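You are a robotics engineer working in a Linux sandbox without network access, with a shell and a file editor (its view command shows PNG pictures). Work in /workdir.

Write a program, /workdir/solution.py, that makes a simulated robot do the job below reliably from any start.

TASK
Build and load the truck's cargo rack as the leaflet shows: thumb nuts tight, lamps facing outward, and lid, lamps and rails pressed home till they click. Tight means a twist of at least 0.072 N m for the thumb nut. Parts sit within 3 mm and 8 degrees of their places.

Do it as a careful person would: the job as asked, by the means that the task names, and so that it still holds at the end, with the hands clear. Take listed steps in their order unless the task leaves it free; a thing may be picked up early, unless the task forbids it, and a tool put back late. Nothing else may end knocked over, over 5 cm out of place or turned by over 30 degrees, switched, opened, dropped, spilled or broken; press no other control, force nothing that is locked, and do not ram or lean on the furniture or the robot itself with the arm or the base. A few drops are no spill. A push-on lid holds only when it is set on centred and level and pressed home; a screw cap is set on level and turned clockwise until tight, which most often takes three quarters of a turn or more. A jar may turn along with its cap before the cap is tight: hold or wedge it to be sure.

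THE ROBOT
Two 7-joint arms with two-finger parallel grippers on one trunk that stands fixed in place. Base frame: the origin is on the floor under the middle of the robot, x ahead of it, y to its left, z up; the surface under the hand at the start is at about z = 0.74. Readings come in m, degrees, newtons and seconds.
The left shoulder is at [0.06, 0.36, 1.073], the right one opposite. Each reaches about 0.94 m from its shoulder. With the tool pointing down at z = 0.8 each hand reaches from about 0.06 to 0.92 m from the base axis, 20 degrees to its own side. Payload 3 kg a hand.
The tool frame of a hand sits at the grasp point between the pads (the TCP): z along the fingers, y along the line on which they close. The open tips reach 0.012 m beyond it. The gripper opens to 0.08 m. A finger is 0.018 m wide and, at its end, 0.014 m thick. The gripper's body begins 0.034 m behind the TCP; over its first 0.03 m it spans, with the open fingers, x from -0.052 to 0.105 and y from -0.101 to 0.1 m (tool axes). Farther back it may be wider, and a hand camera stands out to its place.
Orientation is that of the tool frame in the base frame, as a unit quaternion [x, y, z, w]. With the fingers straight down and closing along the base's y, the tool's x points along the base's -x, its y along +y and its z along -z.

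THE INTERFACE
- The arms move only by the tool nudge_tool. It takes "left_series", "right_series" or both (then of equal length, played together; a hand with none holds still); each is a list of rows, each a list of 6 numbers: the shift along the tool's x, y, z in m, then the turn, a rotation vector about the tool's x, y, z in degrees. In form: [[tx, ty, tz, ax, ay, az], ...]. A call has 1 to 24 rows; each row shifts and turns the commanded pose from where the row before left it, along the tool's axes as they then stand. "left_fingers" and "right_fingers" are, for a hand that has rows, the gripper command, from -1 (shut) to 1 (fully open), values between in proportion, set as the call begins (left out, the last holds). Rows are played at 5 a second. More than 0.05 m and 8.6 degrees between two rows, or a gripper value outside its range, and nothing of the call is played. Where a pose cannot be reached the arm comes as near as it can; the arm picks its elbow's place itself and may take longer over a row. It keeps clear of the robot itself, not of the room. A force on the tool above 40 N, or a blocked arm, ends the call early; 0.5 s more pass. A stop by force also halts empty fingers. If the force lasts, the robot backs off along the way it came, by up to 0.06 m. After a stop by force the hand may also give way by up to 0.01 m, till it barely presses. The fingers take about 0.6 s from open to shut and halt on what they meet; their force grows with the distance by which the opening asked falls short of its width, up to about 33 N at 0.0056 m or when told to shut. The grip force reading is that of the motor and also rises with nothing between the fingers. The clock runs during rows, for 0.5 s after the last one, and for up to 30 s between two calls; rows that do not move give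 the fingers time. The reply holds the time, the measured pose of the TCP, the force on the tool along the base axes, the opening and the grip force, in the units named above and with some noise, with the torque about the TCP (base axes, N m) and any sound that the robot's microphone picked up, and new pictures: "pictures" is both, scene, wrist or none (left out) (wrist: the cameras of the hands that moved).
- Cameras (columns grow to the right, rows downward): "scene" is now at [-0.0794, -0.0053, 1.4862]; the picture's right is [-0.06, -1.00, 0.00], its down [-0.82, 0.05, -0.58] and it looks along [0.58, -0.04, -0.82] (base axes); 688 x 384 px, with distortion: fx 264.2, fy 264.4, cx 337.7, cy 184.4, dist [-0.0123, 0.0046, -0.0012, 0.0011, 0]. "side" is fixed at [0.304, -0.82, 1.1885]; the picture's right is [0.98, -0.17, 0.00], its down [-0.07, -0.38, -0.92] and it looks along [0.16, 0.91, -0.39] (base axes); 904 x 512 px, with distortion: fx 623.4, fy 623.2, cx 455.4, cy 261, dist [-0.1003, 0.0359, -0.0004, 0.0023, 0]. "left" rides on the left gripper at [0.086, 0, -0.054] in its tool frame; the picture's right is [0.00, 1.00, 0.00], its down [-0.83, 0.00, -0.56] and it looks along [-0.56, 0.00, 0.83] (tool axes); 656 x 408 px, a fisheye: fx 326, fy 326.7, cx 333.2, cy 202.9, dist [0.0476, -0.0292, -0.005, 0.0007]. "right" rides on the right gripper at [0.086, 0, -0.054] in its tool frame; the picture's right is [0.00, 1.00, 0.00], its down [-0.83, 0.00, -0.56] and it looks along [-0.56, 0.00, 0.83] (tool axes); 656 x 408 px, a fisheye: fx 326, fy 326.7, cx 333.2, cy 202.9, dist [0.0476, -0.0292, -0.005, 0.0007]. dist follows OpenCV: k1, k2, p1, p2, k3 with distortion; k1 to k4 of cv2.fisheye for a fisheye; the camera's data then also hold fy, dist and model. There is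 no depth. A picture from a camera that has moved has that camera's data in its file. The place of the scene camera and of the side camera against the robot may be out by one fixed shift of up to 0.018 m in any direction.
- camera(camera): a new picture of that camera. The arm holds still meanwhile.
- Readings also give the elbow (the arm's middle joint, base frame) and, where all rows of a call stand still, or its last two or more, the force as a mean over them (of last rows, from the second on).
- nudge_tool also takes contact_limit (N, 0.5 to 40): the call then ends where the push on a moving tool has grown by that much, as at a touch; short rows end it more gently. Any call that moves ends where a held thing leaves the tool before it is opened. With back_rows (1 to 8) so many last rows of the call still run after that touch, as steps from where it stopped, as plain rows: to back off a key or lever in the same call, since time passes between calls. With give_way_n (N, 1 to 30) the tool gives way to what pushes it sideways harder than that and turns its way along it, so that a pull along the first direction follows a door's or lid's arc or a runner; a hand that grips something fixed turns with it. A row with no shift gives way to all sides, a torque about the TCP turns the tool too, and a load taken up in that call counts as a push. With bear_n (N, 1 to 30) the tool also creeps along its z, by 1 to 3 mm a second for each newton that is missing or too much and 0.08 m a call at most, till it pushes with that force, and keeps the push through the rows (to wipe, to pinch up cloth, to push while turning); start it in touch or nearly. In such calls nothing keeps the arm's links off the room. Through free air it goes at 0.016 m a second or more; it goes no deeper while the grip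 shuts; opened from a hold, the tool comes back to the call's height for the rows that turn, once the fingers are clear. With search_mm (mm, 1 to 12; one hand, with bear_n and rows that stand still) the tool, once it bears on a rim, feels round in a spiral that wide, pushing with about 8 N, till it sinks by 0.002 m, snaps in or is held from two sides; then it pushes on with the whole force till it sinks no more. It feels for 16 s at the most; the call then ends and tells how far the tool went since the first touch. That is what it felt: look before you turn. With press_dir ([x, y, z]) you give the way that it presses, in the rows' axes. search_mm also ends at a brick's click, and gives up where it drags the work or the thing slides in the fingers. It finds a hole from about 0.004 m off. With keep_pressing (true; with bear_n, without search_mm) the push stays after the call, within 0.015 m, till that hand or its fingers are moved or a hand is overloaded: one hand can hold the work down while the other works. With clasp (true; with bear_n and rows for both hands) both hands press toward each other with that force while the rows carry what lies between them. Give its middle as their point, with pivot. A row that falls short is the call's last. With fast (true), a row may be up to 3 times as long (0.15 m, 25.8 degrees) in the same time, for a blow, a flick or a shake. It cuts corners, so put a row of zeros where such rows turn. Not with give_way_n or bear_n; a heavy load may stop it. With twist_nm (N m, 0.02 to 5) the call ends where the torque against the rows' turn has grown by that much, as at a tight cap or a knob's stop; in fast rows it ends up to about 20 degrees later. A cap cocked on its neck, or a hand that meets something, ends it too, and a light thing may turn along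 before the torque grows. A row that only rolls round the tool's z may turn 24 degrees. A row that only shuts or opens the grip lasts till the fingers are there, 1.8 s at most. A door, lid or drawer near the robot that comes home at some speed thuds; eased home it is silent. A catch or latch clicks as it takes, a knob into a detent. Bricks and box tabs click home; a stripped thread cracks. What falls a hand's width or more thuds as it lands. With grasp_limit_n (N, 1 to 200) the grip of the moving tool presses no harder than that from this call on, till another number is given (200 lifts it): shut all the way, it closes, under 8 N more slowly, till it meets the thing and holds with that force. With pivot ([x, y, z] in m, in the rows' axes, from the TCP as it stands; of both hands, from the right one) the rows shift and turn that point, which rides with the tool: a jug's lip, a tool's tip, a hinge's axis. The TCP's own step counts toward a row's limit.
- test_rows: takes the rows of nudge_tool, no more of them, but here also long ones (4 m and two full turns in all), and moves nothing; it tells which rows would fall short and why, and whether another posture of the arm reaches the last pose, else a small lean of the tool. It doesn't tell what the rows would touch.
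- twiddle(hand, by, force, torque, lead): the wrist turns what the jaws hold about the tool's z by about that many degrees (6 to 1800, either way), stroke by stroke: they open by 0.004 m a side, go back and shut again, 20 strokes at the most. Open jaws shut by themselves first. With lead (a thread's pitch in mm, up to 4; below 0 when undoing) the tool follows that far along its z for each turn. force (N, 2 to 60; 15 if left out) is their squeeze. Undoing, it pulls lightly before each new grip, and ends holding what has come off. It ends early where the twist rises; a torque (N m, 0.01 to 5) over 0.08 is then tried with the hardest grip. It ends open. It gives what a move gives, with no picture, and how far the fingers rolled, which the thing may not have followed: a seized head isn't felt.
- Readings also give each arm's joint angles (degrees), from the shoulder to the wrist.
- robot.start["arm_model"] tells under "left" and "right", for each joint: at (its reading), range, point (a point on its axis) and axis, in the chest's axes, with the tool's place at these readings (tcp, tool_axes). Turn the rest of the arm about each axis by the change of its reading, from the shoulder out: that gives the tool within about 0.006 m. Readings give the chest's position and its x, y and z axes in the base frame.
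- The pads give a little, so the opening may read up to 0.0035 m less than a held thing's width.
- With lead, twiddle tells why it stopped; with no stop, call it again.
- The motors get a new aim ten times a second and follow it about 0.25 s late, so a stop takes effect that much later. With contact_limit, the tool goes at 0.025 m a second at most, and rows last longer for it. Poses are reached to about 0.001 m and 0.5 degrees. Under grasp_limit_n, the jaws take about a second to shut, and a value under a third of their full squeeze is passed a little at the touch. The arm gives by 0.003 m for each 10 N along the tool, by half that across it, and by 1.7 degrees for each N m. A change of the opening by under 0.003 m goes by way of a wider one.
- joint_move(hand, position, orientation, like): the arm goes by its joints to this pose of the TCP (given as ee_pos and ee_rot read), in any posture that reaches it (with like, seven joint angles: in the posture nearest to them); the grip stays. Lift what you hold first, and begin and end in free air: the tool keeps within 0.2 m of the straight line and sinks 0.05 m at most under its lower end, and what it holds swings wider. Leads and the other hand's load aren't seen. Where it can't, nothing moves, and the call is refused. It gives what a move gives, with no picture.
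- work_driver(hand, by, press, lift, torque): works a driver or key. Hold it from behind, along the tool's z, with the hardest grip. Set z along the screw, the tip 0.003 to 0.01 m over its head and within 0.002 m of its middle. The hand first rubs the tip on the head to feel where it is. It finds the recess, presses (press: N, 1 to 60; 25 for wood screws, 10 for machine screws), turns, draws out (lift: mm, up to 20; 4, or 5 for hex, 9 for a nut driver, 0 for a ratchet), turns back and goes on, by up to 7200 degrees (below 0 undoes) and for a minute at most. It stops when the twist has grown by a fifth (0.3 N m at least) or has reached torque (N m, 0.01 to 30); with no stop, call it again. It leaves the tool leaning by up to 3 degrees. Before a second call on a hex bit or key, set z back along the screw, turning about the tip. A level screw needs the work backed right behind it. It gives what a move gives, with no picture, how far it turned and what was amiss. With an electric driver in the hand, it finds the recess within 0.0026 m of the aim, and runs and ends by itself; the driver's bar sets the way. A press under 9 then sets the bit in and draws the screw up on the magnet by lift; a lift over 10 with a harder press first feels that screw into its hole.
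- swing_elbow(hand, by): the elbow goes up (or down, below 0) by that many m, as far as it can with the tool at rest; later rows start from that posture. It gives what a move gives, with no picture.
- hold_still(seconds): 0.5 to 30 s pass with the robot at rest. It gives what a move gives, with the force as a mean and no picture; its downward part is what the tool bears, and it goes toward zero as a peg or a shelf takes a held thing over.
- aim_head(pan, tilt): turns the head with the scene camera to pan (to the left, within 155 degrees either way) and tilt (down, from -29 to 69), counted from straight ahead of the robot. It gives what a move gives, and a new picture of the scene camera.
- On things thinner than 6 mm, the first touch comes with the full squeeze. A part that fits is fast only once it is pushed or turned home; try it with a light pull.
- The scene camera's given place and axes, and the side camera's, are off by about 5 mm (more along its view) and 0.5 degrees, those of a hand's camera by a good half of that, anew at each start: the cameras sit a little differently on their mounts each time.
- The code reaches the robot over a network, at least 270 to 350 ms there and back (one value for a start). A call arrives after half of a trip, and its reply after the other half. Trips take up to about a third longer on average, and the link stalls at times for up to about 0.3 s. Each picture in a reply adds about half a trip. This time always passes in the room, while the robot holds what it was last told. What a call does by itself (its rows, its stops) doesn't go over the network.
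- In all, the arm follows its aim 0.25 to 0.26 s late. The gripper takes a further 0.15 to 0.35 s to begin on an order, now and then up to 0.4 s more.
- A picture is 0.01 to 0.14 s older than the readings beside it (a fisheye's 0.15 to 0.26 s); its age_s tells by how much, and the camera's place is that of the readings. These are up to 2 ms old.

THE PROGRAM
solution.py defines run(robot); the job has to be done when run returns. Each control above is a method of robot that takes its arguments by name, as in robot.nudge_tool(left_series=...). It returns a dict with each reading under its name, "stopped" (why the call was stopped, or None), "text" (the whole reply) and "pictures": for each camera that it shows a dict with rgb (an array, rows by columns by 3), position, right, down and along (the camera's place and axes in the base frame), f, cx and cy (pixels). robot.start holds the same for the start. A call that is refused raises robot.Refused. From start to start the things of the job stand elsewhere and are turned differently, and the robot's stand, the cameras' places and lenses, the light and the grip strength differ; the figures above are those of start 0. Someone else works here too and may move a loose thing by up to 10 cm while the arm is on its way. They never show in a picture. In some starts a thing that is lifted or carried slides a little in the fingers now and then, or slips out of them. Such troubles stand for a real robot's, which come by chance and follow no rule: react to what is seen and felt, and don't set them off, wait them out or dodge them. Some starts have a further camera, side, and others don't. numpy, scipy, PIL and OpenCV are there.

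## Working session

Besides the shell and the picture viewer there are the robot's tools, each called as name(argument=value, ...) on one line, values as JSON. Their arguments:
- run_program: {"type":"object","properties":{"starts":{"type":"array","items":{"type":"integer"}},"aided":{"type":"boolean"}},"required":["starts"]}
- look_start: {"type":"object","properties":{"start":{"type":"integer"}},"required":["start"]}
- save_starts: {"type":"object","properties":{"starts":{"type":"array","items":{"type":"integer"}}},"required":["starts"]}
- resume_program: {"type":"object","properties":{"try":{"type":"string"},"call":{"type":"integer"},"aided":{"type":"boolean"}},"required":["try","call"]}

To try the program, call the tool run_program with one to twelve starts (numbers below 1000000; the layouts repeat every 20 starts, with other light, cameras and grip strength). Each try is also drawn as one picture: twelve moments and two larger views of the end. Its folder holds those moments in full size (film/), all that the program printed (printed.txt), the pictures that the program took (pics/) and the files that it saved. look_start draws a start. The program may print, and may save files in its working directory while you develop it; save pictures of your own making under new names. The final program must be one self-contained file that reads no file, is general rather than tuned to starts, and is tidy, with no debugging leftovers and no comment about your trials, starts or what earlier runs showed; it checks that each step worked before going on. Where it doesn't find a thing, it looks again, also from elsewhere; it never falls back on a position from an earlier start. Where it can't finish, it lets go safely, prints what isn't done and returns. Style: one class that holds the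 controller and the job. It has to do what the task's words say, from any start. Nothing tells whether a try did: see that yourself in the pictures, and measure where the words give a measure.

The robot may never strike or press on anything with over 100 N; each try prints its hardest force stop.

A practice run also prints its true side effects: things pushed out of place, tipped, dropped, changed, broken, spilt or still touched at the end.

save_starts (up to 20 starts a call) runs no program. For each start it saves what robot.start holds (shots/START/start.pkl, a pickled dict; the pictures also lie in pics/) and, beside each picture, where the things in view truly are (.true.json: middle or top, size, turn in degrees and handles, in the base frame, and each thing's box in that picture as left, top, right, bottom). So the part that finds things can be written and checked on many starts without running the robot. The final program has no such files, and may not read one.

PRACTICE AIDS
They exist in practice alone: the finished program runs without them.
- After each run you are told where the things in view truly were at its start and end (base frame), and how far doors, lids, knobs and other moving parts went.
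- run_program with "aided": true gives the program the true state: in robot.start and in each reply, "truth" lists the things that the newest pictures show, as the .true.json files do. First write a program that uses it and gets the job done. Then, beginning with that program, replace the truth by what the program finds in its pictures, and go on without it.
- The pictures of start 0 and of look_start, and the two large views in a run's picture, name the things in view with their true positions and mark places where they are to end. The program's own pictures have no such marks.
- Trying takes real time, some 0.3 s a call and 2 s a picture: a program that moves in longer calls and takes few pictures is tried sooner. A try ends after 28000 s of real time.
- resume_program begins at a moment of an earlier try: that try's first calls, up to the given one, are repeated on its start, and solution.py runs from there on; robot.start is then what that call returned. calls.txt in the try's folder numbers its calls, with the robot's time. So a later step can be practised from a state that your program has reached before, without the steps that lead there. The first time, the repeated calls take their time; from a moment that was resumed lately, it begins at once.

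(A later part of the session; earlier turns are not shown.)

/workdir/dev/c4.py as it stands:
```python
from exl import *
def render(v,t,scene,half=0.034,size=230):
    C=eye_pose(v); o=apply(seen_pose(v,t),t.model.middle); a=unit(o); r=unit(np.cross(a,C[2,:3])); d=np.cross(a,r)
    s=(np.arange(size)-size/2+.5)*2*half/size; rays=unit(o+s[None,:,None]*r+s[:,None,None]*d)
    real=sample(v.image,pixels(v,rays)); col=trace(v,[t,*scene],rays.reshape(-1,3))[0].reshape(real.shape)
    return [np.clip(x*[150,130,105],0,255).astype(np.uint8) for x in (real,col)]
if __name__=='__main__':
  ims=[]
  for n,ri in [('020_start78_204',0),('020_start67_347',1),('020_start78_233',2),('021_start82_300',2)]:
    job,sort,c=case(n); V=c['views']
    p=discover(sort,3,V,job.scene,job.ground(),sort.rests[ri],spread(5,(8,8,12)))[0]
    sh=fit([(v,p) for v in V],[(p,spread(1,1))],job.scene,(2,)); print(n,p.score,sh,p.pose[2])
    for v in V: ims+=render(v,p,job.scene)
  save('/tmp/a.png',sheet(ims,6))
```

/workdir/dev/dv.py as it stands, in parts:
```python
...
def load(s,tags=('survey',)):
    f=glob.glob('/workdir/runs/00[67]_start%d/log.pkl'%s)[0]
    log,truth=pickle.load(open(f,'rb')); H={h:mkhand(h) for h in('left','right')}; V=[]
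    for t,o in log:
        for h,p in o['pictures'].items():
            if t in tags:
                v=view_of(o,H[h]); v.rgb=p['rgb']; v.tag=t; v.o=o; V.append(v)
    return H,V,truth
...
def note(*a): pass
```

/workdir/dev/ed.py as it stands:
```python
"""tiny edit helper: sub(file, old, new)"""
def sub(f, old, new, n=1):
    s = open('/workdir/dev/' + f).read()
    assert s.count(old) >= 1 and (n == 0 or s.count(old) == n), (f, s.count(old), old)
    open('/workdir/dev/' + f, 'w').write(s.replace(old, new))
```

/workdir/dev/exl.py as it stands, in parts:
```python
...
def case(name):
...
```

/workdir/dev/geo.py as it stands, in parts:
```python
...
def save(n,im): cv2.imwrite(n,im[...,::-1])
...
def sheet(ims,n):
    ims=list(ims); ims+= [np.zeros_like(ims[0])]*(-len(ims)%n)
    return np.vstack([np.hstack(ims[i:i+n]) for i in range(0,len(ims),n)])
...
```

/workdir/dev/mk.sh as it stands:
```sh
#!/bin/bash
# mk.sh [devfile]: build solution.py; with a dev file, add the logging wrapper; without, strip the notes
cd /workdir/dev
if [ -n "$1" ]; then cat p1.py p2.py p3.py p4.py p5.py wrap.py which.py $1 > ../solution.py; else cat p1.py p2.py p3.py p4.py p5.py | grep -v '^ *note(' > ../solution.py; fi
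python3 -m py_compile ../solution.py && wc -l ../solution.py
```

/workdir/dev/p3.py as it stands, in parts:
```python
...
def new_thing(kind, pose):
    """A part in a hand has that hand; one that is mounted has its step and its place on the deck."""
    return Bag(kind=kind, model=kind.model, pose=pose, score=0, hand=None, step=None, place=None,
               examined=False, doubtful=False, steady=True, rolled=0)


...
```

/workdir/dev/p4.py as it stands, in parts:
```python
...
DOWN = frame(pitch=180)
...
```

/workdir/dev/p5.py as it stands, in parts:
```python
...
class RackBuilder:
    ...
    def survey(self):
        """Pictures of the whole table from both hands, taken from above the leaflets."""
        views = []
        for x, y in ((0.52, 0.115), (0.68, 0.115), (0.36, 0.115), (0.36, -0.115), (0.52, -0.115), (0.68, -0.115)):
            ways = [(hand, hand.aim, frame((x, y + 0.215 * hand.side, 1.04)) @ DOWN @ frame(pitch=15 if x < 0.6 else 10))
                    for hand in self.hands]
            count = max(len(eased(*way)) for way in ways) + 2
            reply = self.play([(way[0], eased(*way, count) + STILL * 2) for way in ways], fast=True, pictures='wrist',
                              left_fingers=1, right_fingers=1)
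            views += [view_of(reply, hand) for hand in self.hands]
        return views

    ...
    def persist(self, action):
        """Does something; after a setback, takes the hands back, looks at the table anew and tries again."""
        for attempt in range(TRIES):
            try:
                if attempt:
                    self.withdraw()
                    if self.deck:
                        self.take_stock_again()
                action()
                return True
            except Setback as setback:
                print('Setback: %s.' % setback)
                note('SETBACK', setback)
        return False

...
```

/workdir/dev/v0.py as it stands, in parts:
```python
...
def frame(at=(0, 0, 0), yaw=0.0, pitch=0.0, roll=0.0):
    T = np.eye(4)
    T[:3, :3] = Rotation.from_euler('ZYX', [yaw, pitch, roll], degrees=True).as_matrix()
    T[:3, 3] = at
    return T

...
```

```bash
cd /workdir/dev; export OMP_NUM_THREADS=1 OPENBLAS_NUM_THREADS=1; python3 - <<'E'
from ed import sub
sub('p5.py','''            ways = [(hand, hand.aim, frame((x, y + 0.215 * hand.side, 1.04)) @ DOWN @ frame(pitch=15 if x < 0.6 else 10))
                    for hand in self.hands]
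''','''            lean = DOWN @ frame(pitch=15 if x < 0.6 else 10)
            ways = [(hand, hand.aim, frame((x, y + 0.215 * hand.side, 1.04)) @ lean) for hand in self.hands]
''')
E
python3 - <<'E'
from c4 import *
import glob
ims=[]
names=[f[8:-4] for f in sorted(glob.glob('/tmp/ex/*.pkl')) if pickle.load(open(f,'rb'))['kind']=='sand ladder']
for n in names:
    k,tr,pt,line,H,t=pickle.load(open('/tmp/exr/a/%s.pkl'%n,'rb')); print(n,tr['tilt'],tr['centre'])
    if n in ('017_start47_069','017_start47_056',names[-1],names[0]):
        job,sort,c=case(n); p=new_thing(sort,H[0][1])
        for v in c['views']: ims.append(render(v,p,job.scene,half=0.06,size=330)[0])
save('/tmp/a.png',sheet(ims,3))
E
```

```text
017_start20_042 0 [0.318, 0.047, 0.742]
017_start21_029 0 [0.351, 0.226, 0.752]
017_start22_041 0 [0.637, 0.242, 0.752]
017_start47_041 179 [0.561, 0.073, 0.766]
017_start47_056 168 [0.431, -0.07, 0.753]
017_start47_069 180 [0.411, -0.066, 0.742]
020_start67_041 20 [0.563, 0.18, 0.76]
020_start67_054 0 [0.696, 0.344, 0.742]
```

View /tmp/a.png

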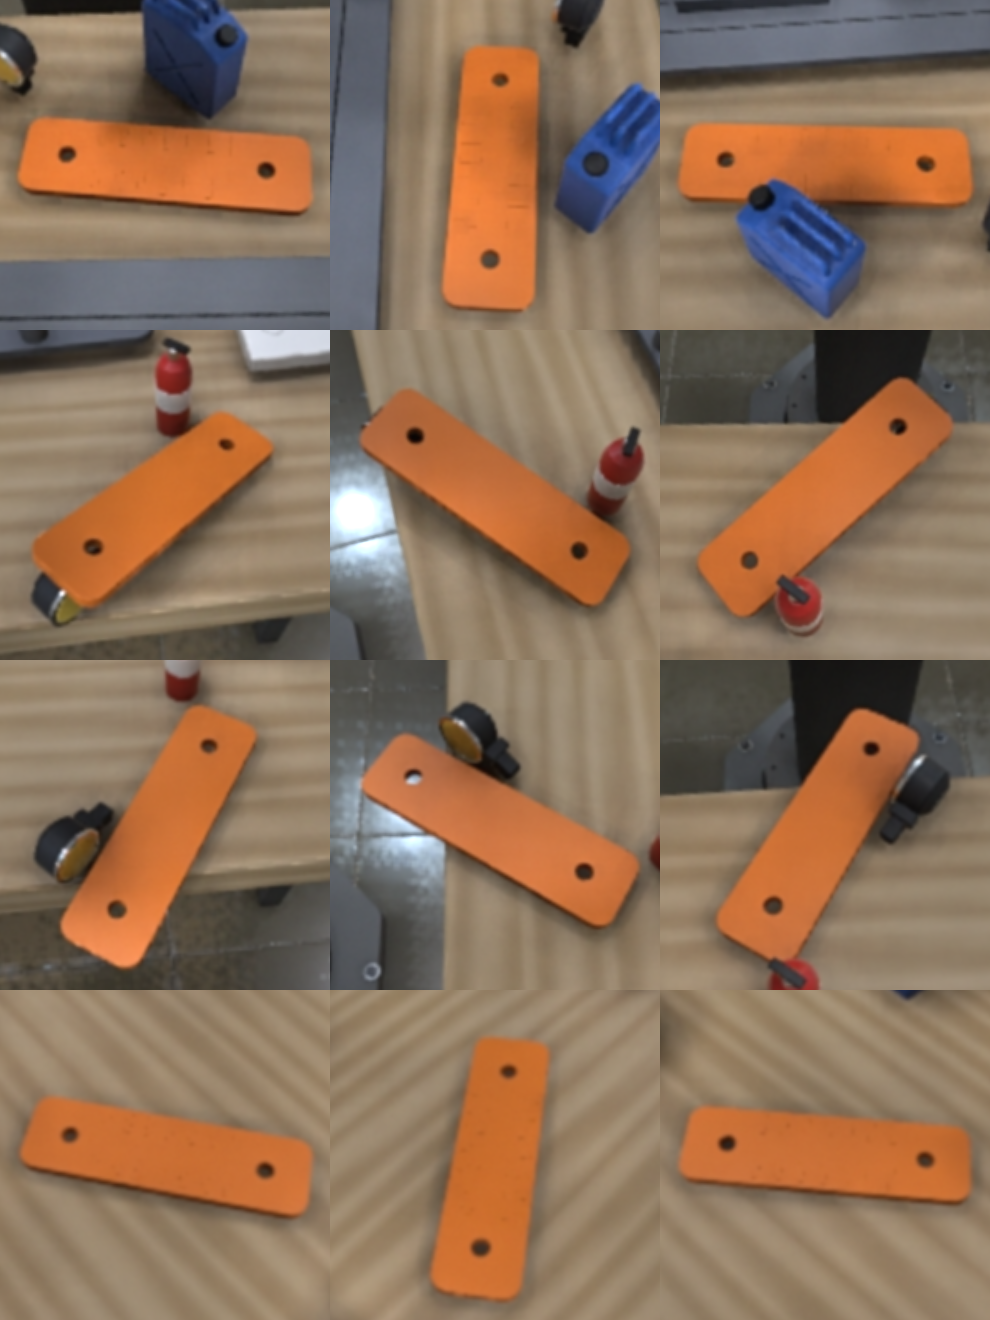

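```bash
cd /workdir/dev; python3 - <<'E'
from ed import sub
sub('p5.py','''            except Setback as setback:
                print('Setback: %s.' % setback)
                note('SETBACK', setback)
''','''            except (Setback, ValueError, IndexError) as setback:
                print('Setback: %s.' % setback)
                note('SETBACK', setback, '' if isinstance(setback, Setback) else traceback.format_exc())
''')
E
./mk.sh; python3 lint.py; grep -n 'note\|traceback\|truth\|open(' ../solution.py; mkdir -p old/r21; cp p?.py old/r21/; cp ../solution.py old/r21/solution.py
```

```text
1838 ../solution.py
unused method __init__
attrs never read []
undefined []
```

run_program(starts=[91,92,93,94,95,96,97,98,99,100])

```text
start 91: the program ran to its end; ended at 959 s after 344 calls; force stops 0; side effects: none; picture: runs/029_start91/film.png
truly, at the start (base frame, m): cargo rack deck middle [0.545, 0.024, 0.762], turned -88.0 degrees; sand ladder middle [0.424, 0.27, 0.752], turned -94.0 degrees; sand ladder middle [0.486, 0.265, 0.752], turned -94.0 degrees; red jerry can middle [0.651, 0.196, 0.764], turned -167.0 degrees; green jerry can middle [0.589, 0.194, 0.764], turned -73.0 degrees; blue jerry can middle [0.79, 0.159, 0.764], turned 19.0 degrees; model cool box middle [0.473, -0.162, 0.755], turned -92.0 degrees; model gas bottle middle [0.407, -0.059, 0.763], turned -101.0 degrees; model fire extinguisher middle [0.424, -0.108, 0.763], turned -43.0 degrees; model tool chest middle [0.548, -0.323, 0.751], turned 38.0 degrees; thumb nut middle [0.781, 0.215, 0.748], turned 1.0 degrees; thumb nut middle [0.408, 0.059, 0.748], turned 108.0 degrees; cool box lid middle [0.495, -0.247, 0.747], turned 21.0 degrees; model spot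 lamp middle [0.717, -0.234, 0.757], turned -108.0 degrees; model spot lamp middle [0.531, -0.172, 0.757], turned 72.0 degrees; model spot lamp middle [0.373, -0.202, 0.757], turned -165.0 degrees
truly, at the end (base frame, m): cargo rack deck middle [0.54, 0.024, 0.762], turned -90.0 degrees; sand ladder middle [0.573, 0.038, 0.764], turned -90.0 degrees; sand ladder middle [0.573, 0.038, 0.769], turned -90.0 degrees; red jerry can middle [0.502, 0.12, 0.778], turned -91.0 degrees; green jerry can middle [0.54, 0.12, 0.778], turned -91.0 degrees; blue jerry can middle [0.577, 0.12, 0.778], turned -90.0 degrees; model cool box middle [0.508, 0.056, 0.769], turned -90.0 degrees; model gas bottle middle [0.506, -0.006, 0.777], turned -68.0 degrees; model fire extinguisher middle [0.506, -0.048, 0.777], turned -92.0 degrees; model tool chest middle [0.567, -0.046, 0.765], turned -90.0 degrees; thumb nut middle [0.572, 0.002, 0.78], turned -41.0 degrees; thumb nut middle [0.573, 0.074, 0.78], turned 85.0 degrees; cool box lid middle [0.508, 0.056, 0.786], turned 90.0 degrees; model spot lamp middle [0.59, -0.086, 0.771], turned -90.0 degrees; model spot lamp middle [0.522, -0.085, 0.771], turned -90.0 degrees; model spot lamp middle [0.488, -0.085, 0.771], turned -90.0 degrees
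Setback: the cool box has moved.
The rack is built and loaded.

start 92: the program ran to its end; ended at 1074 s after 376 calls; force stops 0; side effects: none; picture: runs/029_start92/film.png
truly, at the start (base frame, m): cargo rack deck middle [0.583, 0.026, 0.762], turned -93.0 degrees; sand ladder middle [0.469, 0.226, 0.752], turned -92.0 degrees; sand ladder middle [0.531, 0.223, 0.752], turned -92.0 degrees; red jerry can middle [0.735, 0.159, 0.764], turned -118.0 degrees; green jerry can middle [0.508, 0.313, 0.764], turned 156.0 degrees; blue jerry can middle [0.671, 0.254, 0.764], turned 24.0 degrees; model cool box middle [0.454, 0.09, 0.755], turned -117.0 degrees; model gas bottle middle [0.795, -0.22, 0.763], turned 99.0 degrees; model fire extinguisher middle [0.458, -0.195, 0.763], turned -177.0 degrees; model tool chest middle [0.439, -0.147, 0.751], turned 121.0 degrees; thumb nut middle [0.47, -0.031, 0.748], turned 94.0 degrees; thumb nut middle [0.61, 0.185, 0.748], turned 168.0 degrees; cool box lid middle [0.444, -0.266, 0.747], turned -172.0 degrees; model spot lamp middle [0.717, -0.199, 0.757], turned -35.0 degrees; model spot lamp middle [0.522, -0.165, 0.757], turned -10.0 degrees; model spot lamp middle [0.539, -0.206, 0.757], turned 179.0 degrees
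truly, at the end (base frame, m): cargo rack deck middle [0.581, 0.028, 0.762], turned -93.0 degrees; sand ladder middle [0.615, 0.04, 0.764], turned -93.0 degrees; sand ladder middle [0.615, 0.04, 0.769], turned -93.0 degrees; red jerry can middle [0.547, 0.126, 0.778], turned -93.0 degrees; green jerry can middle [0.586, 0.123, 0.778], turned -93.0 degrees; blue jerry can middle [0.623, 0.122, 0.778], turned -93.0 degrees; model cool box middle [0.551, 0.061, 0.769], turned -93.0 degrees; model gas bottle middle [0.546, -0.001, 0.777], turned 125.0 degrees; model fire extinguisher middle [0.544, -0.043, 0.777], turned -93.0 degrees; model tool chest middle [0.605, -0.044, 0.765], turned 87.0 degrees; thumb nut middle [0.613, 0.004, 0.78], turned 135.0 degrees; thumb nut middle [0.616, 0.076, 0.78], turned 164.0 degrees; cool box lid middle [0.551, 0.061, 0.786], turned -93.0 degrees; model spot lamp middle [0.626, -0.084, 0.771], turned -93.0 degrees; model spot lamp middle [0.592, -0.083, 0.771], turned -93.0 degrees; model spot lamp middle [0.559, -0.081, 0.771], turned -91.0 degrees
Setback: stopped in row 1 (left hand): the held thing left the tool; the commanded pose is now the measured one.
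Setback: stopped in row 13 (left hand): the held thing left the tool; the commanded pose is now the measured one.
The rack is built and loaded.

start 93: the program ran to its end; ended at 949 s after 338 calls; force stops 0; side effects: none; picture: runs/029_start93/film.png
truly, at the start (base frame, m): cargo rack deck middle [0.563, -0.014, 0.762], turned 90.0 degrees; sand ladder middle [0.564, 0.178, 0.752], turned -83.0 degrees; sand ladder middle [0.626, 0.185, 0.752], turned -83.0 degrees; red jerry can middle [0.751, 0.237, 0.764], turned -136.0 degrees; green jerry can middle [0.457, 0.204, 0.764], turned 167.0 degrees; blue jerry can middle [0.731, 0.163, 0.764], turned -2.0 degrees; model cool box middle [0.564, -0.256, 0.755], turned 127.0 degrees; model gas bottle middle [0.7, -0.351, 0.763], turned -103.0 degrees; model fire extinguisher middle [0.443, -0.228, 0.763], turned 35.0 degrees; model tool chest middle [0.488, -0.301, 0.751], turned -113.0 degrees; thumb nut middle [0.432, 0.076, 0.748], turned -29.0 degrees; thumb nut middle [0.684, 0.133, 0.748], turned 92.0 degrees; cool box lid middle [0.416, -0.309, 0.747], turned -85.0 degrees; model spot lamp middle [0.57, -0.329, 0.757], turned -77.0 degrees; model spot lamp middle [0.65, -0.339, 0.757], turned 108.0 degrees; model spot lamp middle [0.439, -0.116, 0.757], turned -28.0 degrees
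truly, at the end (base frame, m): cargo rack deck middle [0.56, -0.016, 0.762], turned 91.0 degrees; sand ladder middle [0.527, -0.031, 0.764], turned -89.0 degrees; sand ladder middle [0.527, -0.031, 0.769], turned -89.0 degrees; red jerry can middle [0.598, -0.111, 0.778], turned 91.0 degrees; green jerry can middle [0.56, -0.111, 0.778], turned 91.0 degrees; blue jerry can middle [0.523, -0.112, 0.778], turned 91.0 degrees; model cool box middle [0.591, -0.048, 0.769], turned 90.0 degrees; model gas bottle middle [0.592, 0.014, 0.777], turned -36.0 degrees; model fire extinguisher middle [0.592, 0.056, 0.777], turned 112.0 degrees; model tool chest middle [0.53, 0.053, 0.765], turned -89.0 degrees; thumb nut middle [0.527, -0.066, 0.78], turned -50.0 degrees; thumb nut middle [0.526, 0.006, 0.78], turned 126.0 degrees; cool box lid middle [0.591, -0.048, 0.786], turned -89.0 degrees; model spot lamp middle [0.541, 0.093, 0.771], turned 91.0 degrees; model spot lamp middle [0.507, 0.093, 0.771], turned 91.0 degrees; model spot lamp middle [0.609, 0.094, 0.771], turned 91.0 degrees
The rack is built and loaded.

start 94: the program ran to its end; ended at 960 s after 340 calls; force stops 0; side effects: none; picture: runs/029_start94/film.png
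truly, at the start (base frame, m): cargo rack deck middle [0.447, -0.026, 0.762], turned -89.0 degrees; sand ladder middle [0.307, 0.211, 0.752], turned -97.0 degrees; sand ladder middle [0.369, 0.204, 0.752], turned -97.0 degrees; red jerry can middle [0.588, 0.223, 0.764], turned -145.0 degrees; green jerry can middle [0.621, 0.145, 0.764], turned -77.0 degrees; blue jerry can middle [0.464, 0.227, 0.764], turned -17.0 degrees; model cool box middle [0.309, 0.075, 0.755], turned 135.0 degrees; model gas bottle middle [0.598, -0.355, 0.763], turned -116.0 degrees; model fire extinguisher middle [0.479, -0.352, 0.763], turned -64.0 degrees; model tool chest middle [0.324, -0.099, 0.751], turned 88.0 degrees; thumb nut middle [0.625, 0.082, 0.748], turned -92.0 degrees; thumb nut middle [0.254, 0.252, 0.748], turned -63.0 degrees; cool box lid middle [0.346, -0.266, 0.747], turned 72.0 degrees; model spot lamp middle [0.292, -0.163, 0.757], turned 133.0 degrees; model spot lamp middle [0.306, -0.364, 0.757], turned -18.0 degrees; model spot lamp middle [0.281, -0.254, 0.757], turned -125.0 degrees
truly, at the end (base frame, m): cargo rack deck middle [0.442, -0.029, 0.762], turned -87.0 degrees; sand ladder middle [0.474, -0.013, 0.769], turned -87.0 degrees; sand ladder middle [0.474, -0.013, 0.764], turned -87.0 degrees; red jerry can middle [0.399, 0.065, 0.778], turned -87.0 degrees; green jerry can middle [0.437, 0.067, 0.778], turned -87.0 degrees; blue jerry can middle [0.475, 0.069, 0.778], turned -87.0 degrees; model cool box middle [0.409, 0.002, 0.769], turned 93.0 degrees; model gas bottle middle [0.41, -0.061, 0.777], turned -69.0 degrees; model fire extinguisher middle [0.413, -0.103, 0.777], turned -88.0 degrees; model tool chest middle [0.473, -0.097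, 0.765], turned -87.0 degrees; thumb nut middle [0.473, 0.023, 0.78], turned -104.0 degrees; thumb nut middle [0.476, -0.049, 0.78], turned -121.0 degrees; cool box lid middle [0.409, 0.002, 0.786], turned 93.0 degrees; model spot lamp middle [0.465, -0.137, 0.771], turned -87.0 degrees; model spot lamp middle [0.397, -0.141, 0.771], turned -87.0 degrees; model spot lamp middle [0.431, -0.139, 0.771], turned -87.0 degrees
The rack is built and loaded.

start 95: the program ran to its end; ended at 978 s after 346 calls; force stops 0; side effects: none; picture: runs/029_start95/film.png
truly, at the start (base frame, m): cargo rack deck middle [0.548, -0.021, 0.762], turned -92.0 degrees; sand ladder middle [0.454, 0.189, 0.752], turned -96.0 degrees; sand ladder middle [0.515, 0.183, 0.752], turned -96.0 degrees; red jerry can middle [0.611, 0.174, 0.764], turned -144.0 degrees; green jerry can middle [0.647, 0.26, 0.764], turned 112.0 degrees; blue jerry can middle [0.374, 0.269, 0.764], turned -117.0 degrees; model cool box middle [0.47, -0.228, 0.755], turned -156.0 degrees; model gas bottle middle [0.386, -0.119, 0.763], turned -38.0 degrees; model fire extinguisher middle [0.385, -0.172, 0.763], turned 58.0 degrees; model tool chest middle [0.626, -0.336, 0.751], turned 58.0 degrees; thumb nut middle [0.393, -0.035, 0.748], turned 115.0 degrees; thumb nut middle [0.422, 0.03, 0.748], turned -158.0 degrees; cool box lid middle [0.38, -0.35, 0.747], turned 27.0 degrees; model spot lamp middle [0.546, -0.194, 0.757], turned 24.0 degrees; model spot lamp middle [0.598, -0.241, 0.763], turned 26.0 degrees; model spot lamp middle [0.521, -0.291, 0.757], turned -80.0 degrees
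truly, at the end (base frame, m): cargo rack deck middle [0.544, -0.019, 0.762], turned -93.0 degrees; sand ladder middle [0.577, -0.007, 0.764], turned -93.0 degrees; sand ladder middle [0.577, -0.007, 0.769], turned -93.0 degrees; red jerry can middle [0.511, 0.079, 0.778], turned -93.0 degrees; green jerry can middle [0.549, 0.076, 0.778], turned -93.0 degrees; blue jerry can middle [0.586, 0.075, 0.778], turned -93.0 degrees; model cool box middle [0.514, 0.014, 0.769], turned -93.0 degrees; model gas bottle middle [0.509, -0.048, 0.777], turned -17.0 degrees; model fire extinguisher middle [0.507, -0.09, 0.777], turned -91.0 degrees; model tool chest middle [0.568, -0.091, 0.765], turned 88.0 degrees; thumb nut middle [0.576, -0.043, 0.78], turned 88.0 degrees; thumb nut middle [0.579, 0.029, 0.78], turned 178.0 degrees; cool box lid middle [0.514, 0.014, 0.786], turned 87.0 degrees; model spot lamp middle [0.589, -0.131, 0.771], turned -93.0 degrees; model spot lamp middle [0.521, -0.128, 0.771], turned -93.0 degrees; model spot lamp middle [0.555, -0.13, 0.771], turned -93.0 degrees
The rack is built and loaded.

start 96: the program ran to its end; ended at 885 s after 324 calls; force stops 0; side effects: none; picture: runs/029_start96/film.png
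truly, at the start (base frame, m): cargo rack deck middle [0.537, 0.055, 0.762], turned -90.0 degrees; sand ladder middle [0.39, 0.306, 0.752], turned -88.0 degrees; sand ladder middle [0.452, 0.309, 0.752], turned -88.0 degrees; red jerry can middle [0.389, -0.015, 0.764], turned 57.0 degrees; green jerry can middle [0.514, 0.361, 0.764], turned 30.0 degrees; blue jerry can middle [0.665, 0.313, 0.764], turned 51.0 degrees; model cool box middle [0.725, -0.171, 0.755], turned -92.0 degrees; model gas bottle middle [0.711, -0.271, 0.763], turned -56.0 degrees; model fire extinguisher middle [0.39, -0.18, 0.763], turned 102.0 degrees; model tool chest middle [0.516, -0.256, 0.751], turned -117.0 degrees; thumb nut middle [0.563, 0.248, 0.748], turned 47.0 degrees; thumb nut middle [0.432, 0.12, 0.748], turned 7.0 degrees; cool box lid middle [0.483, -0.139, 0.747], turned -106.0 degrees; model spot lamp middle [0.692, 0.165, 0.757], turned -146.0 degrees; model spot lamp middle [0.441, -0.22, 0.757], turned 96.0 degrees; model spot lamp middle [0.7, -0.224, 0.757], turned -78.0 degrees
truly, at the end (base frame, m): cargo rack deck middle [0.534, 0.057, 0.762], turned -89.0 degrees; sand ladder middle [0.566, 0.072, 0.769], turned -88.0 degrees; sand ladder middle [0.566, 0.071, 0.764], turned -89.0 degrees; red jerry can middle [0.494, 0.152, 0.778], turned -88.0 degrees; green jerry can middle [0.531, 0.153, 0.778], turned -89.0 degrees; blue jerry can middle [0.569, 0.154, 0.778], turned -89.0 degrees; model cool box middle [0.502, 0.088, 0.769], turned -88.0 degrees; model gas bottle middle [0.501, 0.026, 0.777], turned -37.0 degrees; model fire extinguisher middle [0.502, -0.016, 0.777], turned -89.0 degrees; model tool chest middle [0.562, -0.013, 0.765], turned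 -89.0 degrees; thumb nut middle [0.566, 0.108, 0.78], turned -12.0 degrees; thumb nut middle [0.567, 0.036, 0.78], turned -94.0 degrees; cool box lid middle [0.502, 0.088, 0.786], turned -89.0 degrees; model spot lamp middle [0.485, -0.054, 0.771], turned -89.0 degrees; model spot lamp middle [0.553, -0.052, 0.771], turned -89.0 degrees; model spot lamp middle [0.587, -0.052, 0.771], turned -89.0 degrees
The rack is built and loaded.

start 97: the program ran to its end; ended at 963 s after 335 calls; force stops 0; side effects: none; picture: runs/029_start97/film.png
truly, at the start (base frame, m): cargo rack deck middle [0.383, 0.049, 0.762], turned -175.0 degrees; sand ladder middle [0.452, 0.238, 0.752], turned -61.0 degrees; sand ladder middle [0.506, 0.269, 0.752], turned -61.0 degrees; red jerry can middle [0.617, 0.306, 0.764], turned 132.0 degrees; green jerry can middle [0.719, 0.185, 0.764], turned -86.0 degrees; blue jerry can middle [0.58, 0.137, 0.764], turned -81.0 degrees; model cool box middle [0.354, -0.248, 0.755], turned -101.0 degrees; model gas bottle middle [0.375, -0.112, 0.763], turned -171.0 degrees; model fire extinguisher middle [0.315, -0.109, 0.763], turned -30.0 degrees; model tool chest middle [0.347, -0.162, 0.751], turned -62.0 degrees; thumb nut middle [0.496, -0.072, 0.748], turned -12.0 degrees; thumb nut middle [0.305, 0.317, 0.748], turned 160.0 degrees; cool box lid middle [0.476, -0.287, 0.747], turned 122.0 degrees; model spot lamp middle [0.428, -0.221, 0.757], turned -101.0 degrees; model spot lamp middle [0.52, -0.163, 0.763], turned -60.0 degrees; model spot lamp middle [0.274, -0.223, 0.757], turned 53.0 degrees
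truly, at the end (base frame, m): cargo rack deck middle [0.384, 0.05, 0.762], turned -177.0 degrees; sand ladder middle [0.4, 0.018, 0.764], turned -177.0 degrees; sand ladder middle [0.4, 0.018, 0.769], turned -177.0 degrees; red jerry can middle [0.477, 0.094, 0.778], turned -177.0 degrees; green jerry can middle [0.48, 0.056, 0.778], turned -176.0 degrees; blue jerry can middle [0.482, 0.018, 0.778], turned -177.0 degrees; model cool box middle [0.414, 0.082, 0.769], turned 3.0 degrees; model gas bottle middle [0.352, 0.081, 0.777], turned 130.0 degrees; model fire extinguisher middle [0.311, 0.079, 0.777], turned -175.0 degrees; model tool chest middle [0.316, 0.018, 0.765], turned 4.0 degrees; thumb nut middle [0.436, 0.02, 0.78], turned -34.0 degrees; thumb nut middle [0.364, 0.015, 0.78], turned 53.0 degrees; cool box lid middle [0.414, 0.082, 0.786], turned -176.0 degrees; model spot lamp middle [0.278, -0.008, 0.771], turned -177.0 degrees; model spot lamp middle [0.276, 0.026, 0.771], turned -176.0 degrees; model spot lamp middle [0.274, 0.06, 0.771], turned -177.0 degrees
The rack is built and loaded.

start 98: the program ran to its end; ended at 892 s after 329 calls; force stops 0; side effects: none; picture: runs/029_start98/film.png
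truly, at the start (base frame, m): cargo rack deck middle [0.537, -0.045, 0.762], turned -90.0 degrees; sand ladder middle [0.497, 0.165, 0.752], turned -86.0 degrees; sand ladder middle [0.559, 0.17, 0.752], turned -86.0 degrees; red jerry can middle [0.426, 0.152, 0.764], turned 162.0 degrees; green jerry can middle [0.706, 0.166, 0.764], turned -143.0 degrees; blue jerry can middle [0.433, 0.305, 0.764], turned -163.0 degrees; model cool box middle [0.496, -0.299, 0.755], turned -169.0 degrees; model gas bottle middle [0.415, -0.303, 0.763], turned 77.0 degrees; model fire extinguisher middle [0.394, -0.068, 0.763], turned -82.0 degrees; model tool chest middle [0.694, -0.35, 0.751], turned -85.0 degrees; thumb nut middle [0.388, 0.038, 0.748], turned -100.0 degrees; thumb nut middle [0.686, 0.106, 0.748], turned -32.0 degrees; cool box lid middle [0.457, -0.23, 0.747], turned 37.0 degrees; model spot lamp middle [0.71, -0.201, 0.757], turned 94.0 degrees; model spot lamp middle [0.391, -0.248, 0.757], turned -138.0 degrees; model spot lamp middle [0.532, -0.228, 0.757], turned -51.0 degrees
truly, at the end (base frame, m): cargo rack deck middle [0.533, -0.046, 0.762], turned -89.0 degrees; sand ladder middle [0.566, -0.032, 0.764], turned -89.0 degrees; sand ladder middle [0.566, -0.032, 0.769], turned -89.0 degrees; red jerry can middle [0.494, 0.049, 0.778], turned -89.0 degrees; green jerry can middle [0.531, 0.049, 0.778], turned -89.0 degrees; blue jerry can middle [0.569, 0.05, 0.778], turned -89.0 degrees; model cool box middle [0.501, -0.015, 0.769], turned -89.0 degrees; model gas bottle middle [0.5, -0.076, 0.777], turned 103.0 degrees; model fire extinguisher middle [0.5, -0.118, 0.777], turned -91.0 degrees; model tool chest middle [0.561, -0.116, 0.765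], turned -90.0 degrees; thumb nut middle [0.565, 0.004, 0.78], turned -120.0 degrees; thumb nut middle [0.566, -0.068, 0.78], turned -56.0 degrees; cool box lid middle [0.501, -0.015, 0.786], turned 90.0 degrees; model spot lamp middle [0.551, -0.155, 0.771], turned -89.0 degrees; model spot lamp middle [0.483, -0.156, 0.771], turned -89.0 degrees; model spot lamp middle [0.585, -0.155, 0.771], turned -90.0 degrees
The rack is built and loaded.

start 99: the program ran to its end; ended at 1125 s after 392 calls; force stops 0; side effects: none; picture: runs/029_start99/film.png
truly, at the start (base frame, m): cargo rack deck middle [0.594, 0.028, 0.762], turned -88.0 degrees; sand ladder middle [0.509, 0.26, 0.752], turned -95.0 degrees; sand ladder middle [0.57, 0.255, 0.752], turned -95.0 degrees; red jerry can middle [0.809, 0.097, 0.764], turned 89.0 degrees; green jerry can middle [0.747, 0.331, 0.764], turned -51.0 degrees; blue jerry can middle [0.478, 0.081, 0.764], turned 47.0 degrees; model cool box middle [0.488, -0.192, 0.755], turned 79.0 degrees; model gas bottle middle [0.653, -0.287, 0.763], turned 66.0 degrees; model fire extinguisher middle [0.588, -0.129, 0.763], turned 133.0 degrees; model tool chest middle [0.817, -0.289, 0.751], turned -106.0 degrees; thumb nut middle [0.727, 0.143, 0.748], turned -65.0 degrees; thumb nut middle [0.452, -0.007, 0.748], turned -155.0 degrees; cool box lid middle [0.563, -0.202, 0.747], turned 113.0 degrees; model spot lamp middle [0.478, -0.072, 0.757], turned -113.0 degrees; model spot lamp middle [0.735, -0.244, 0.757], turned -105.0 degrees; model spot lamp middle [0.732, -0.128, 0.757], turned -96.0 degrees
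truly, at the end (base frame, m): cargo rack deck middle [0.593, 0.03, 0.762], turned -88.0 degrees; sand ladder middle [0.625, 0.045, 0.764], turned -88.0 degrees; sand ladder middle [0.626, 0.045, 0.769], turned -88.0 degrees; red jerry can middle [0.551, 0.125, 0.778], turned -87.0 degrees; green jerry can middle [0.589, 0.126, 0.778], turned -88.0 degrees; blue jerry can middle [0.627, 0.128, 0.778], turned -88.0 degrees; model cool box middle [0.56, 0.06, 0.769], turned 92.0 degrees; model gas bottle middle [0.561, -0.002, 0.777], turned 114.0 degrees; model fire extinguisher middle [0.562, -0.044, 0.777], turned -88.0 degrees; model tool chest middle [0.623, -0.039, 0.765], turned -88.0 degrees; thumb nut middle [0.624, 0.081, 0.78], turned -119.0 degrees; thumb nut middle [0.626, 0.009, 0.78], turned 176.0 degrees; cool box lid middle [0.56, 0.06, 0.786], turned 92.0 degrees; model spot lamp middle [0.648, -0.078, 0.771], turned -88.0 degrees; model spot lamp middle [0.58, -0.08, 0.771], turned -88.0 degrees; model spot lamp middle [0.614, -0.079, 0.771], turned -88.0 degrees
Setback: stopped in row 9 (left hand): the held thing left the tool; the commanded pose is now the measured one.
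Setback: stopped in row 8 (left hand): the held thing left the tool; the commanded pose is now the measured one.
The rack is built and loaded.

start 100: the program ran to its end; ended at 929 s after 335 calls; force stops 0; side effects: none; picture: runs/029_start100/film.png
truly, at the start (base frame, m): cargo rack deck middle [0.434, 0.036, 0.762], turned -91.0 degrees; sand ladder middle [0.343, 0.259, 0.752], turned -105.0 degrees; sand ladder middle [0.403, 0.243, 0.752], turned -105.0 degrees; red jerry can middle [0.497, 0.267, 0.764], turned 2.0 degrees; green jerry can middle [0.475, 0.199, 0.764], turned -18.0 degrees; blue jerry can middle [0.281, 0.058, 0.764], turned 45.0 degrees; model cool box middle [0.356, -0.293, 0.755], turned -180.0 degrees; model gas bottle middle [0.375, -0.207, 0.763], turned -154.0 degrees; model fire extinguisher middle [0.426, -0.194, 0.763], turned 55.0 degrees; model tool chest middle [0.627, -0.202, 0.751], turned -88.0 degrees; thumb nut middle [0.673, 0.268, 0.748], turned -54.0 degrees; thumb nut middle [0.557, 0.202, 0.748], turned -164.0 degrees; cool box lid middle [0.303, -0.107, 0.747], turned 70.0 degrees; model spot lamp middle [0.318, -0.215, 0.757], turned 44.0 degrees; model spot lamp middle [0.281, -0.008, 0.757], turned -33.0 degrees; model spot lamp middle [0.4, -0.152, 0.757], turned 2.0 degrees
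truly, at the end (base frame, m): cargo rack deck middle [0.429, 0.04, 0.762], turned -94.0 degrees; sand ladder middle [0.463, 0.051, 0.769], turned -94.0 degrees; sand ladder middle [0.463, 0.051, 0.764], turned -94.0 degrees; red jerry can middle [0.398, 0.138, 0.778], turned -95.0 degrees; green jerry can middle [0.436, 0.135, 0.778], turned -94.0 degrees; blue jerry can middle [0.474, 0.133, 0.778], turned -94.0 degrees; model cool box middle [0.4, 0.075, 0.769], turned -94.0 degrees; model gas bottle middle [0.395, 0.012, 0.777], turned -147.0 degrees; model fire extinguisher middle [0.391, -0.03, 0.777], turned -94.0 degrees; model tool chest middle [0.452, -0.032, 0.765], turned -94.0 degrees; thumb nut middle [0.466, 0.087, 0.78], turned -106.0 degrees; thumb nut middle [0.461, 0.016, 0.78], turned 117.0 degrees; cool box lid middle [0.4, 0.075, 0.786], turned 86.0 degrees; model spot lamp middle [0.371, -0.066, 0.771], turned -94.0 degrees; model spot lamp middle [0.439, -0.071, 0.771], turned -94.0 degrees; model spot lamp middle [0.473, -0.073, 0.771], turned -95.0 degrees
The rack is built and loaded.
```

```bash
cd /workdir; ls; ls runs | tail -30; ls runs/029_start93 runs/029_start93/film; ls runs/029_start93/pics | wc -l; cat runs/029_start93/printed.txt
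```

```text
__pycache__
dev
pics
runs
shots
solution.py
start0
v
020_start71
020_start72
020_start78
021_start81
021_start82
021_start83
021_start84
021_start85
021_start86
021_start87
021_start88
021_start89
021_start90
022_start72
023_start72
024_start69
025_start67
026_start82
027_start61
028_start67
029_start100
029_start91
029_start92
029_start93
029_start94
029_start95
029_start96
029_start97
029_start98
029_start99
runs/029_start93:
calls.txt
film
film.png
pics
printed.txt
solution.py

runs/029_start93/film:
00_0s.png
01_65s.png
02_89s.png
03_128s.png
04_160s.png
05_226s.png
06_288s.png
07_405s.png
08_503s.png
09_695s.png
10_815s.png
11_949s.png
186
The rack is built and loaded.
```

```bash
cd /workdir/dev; ls; cat mk.sh; wc -l p*.py x*.py; cat x0.py
```

```text
a1.py
a2.py
a3.py
a4.py
ba.py
bank.py
base.py
c1.py
c2.py
c3.py
c4.py
c5.py
c6.py
c7.py
cal1.pkl
cal1.py
cal2.py
cal3.py
cal4.py
calib.pkl
col.py
d1.txt
d2.txt
deckfit.pkl
det.py
det0.pkl
det1.pkl
det105.pkl
det106.pkl
det108.pkl
det112.pkl
det113.pkl
det115.pkl
det117.pkl
det119.pkl
det2.pkl
det3.pkl
dv.py
e1.py
e2.py
e3.py
e4.py
e5.py
e9.py
ed.py
ev.py
ex1.py
exall.py
exan.py
exl.py
fake.py
fdeck.py
fk.py
fparts.py
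geo.py
h1.py
hs1.py
lg.py
lint.py
mc1.py
mk.sh
mkres.py
old
p1.py
p2.py
p3.py
p4.py
p5.py
pl1.py
pl2.py
pl3.py
q1.py
q10.py
q11.py
q11b.py
q12.py
q2.py
q3.py
q4.py
q5.py
q6.py
q7.py
q8.py
q9.py
rd.py
shape.py
sm.py
sw.py
t1.py
t2.py
t3.py
t4.py
tset.py
u1.py
v0.py
which.py
wrap.py
x0.py
x1.py
x2.py
x3.py
x4.py
x5.py
x6.py
x7.py
xr.py
#!/bin/bash
# mk.sh [devfile]: build solution.py; with a dev file, add the logging wrapper; without, strip the notes
cd /workdir/dev
if [ -n "$1" ]; then cat p1.py p2.py p3.py p4.py p5.py wrap.py which.py $1 > ../solution.py; else cat p1.py p2.py p3.py p4.py p5.py | grep -v '^ *note(' > ../solution.py; fi
python3 -m py_compile ../solution.py && wc -l ../solution.py
   225 p1.py
   190 p2.py
   243 p3.py
   301 p4.py
   897 p5.py
    11 pl1.py
    40 pl2.py
    25 pl3.py
     2 x0.py
     4 x1.py
    43 x2.py
    19 x3.py
    34 x4.py
    32 x5.py
    33 x6.py
    24 x7.py
    24 xr.py
  2147 total
def DEV(job, robot):
    job.build()
```

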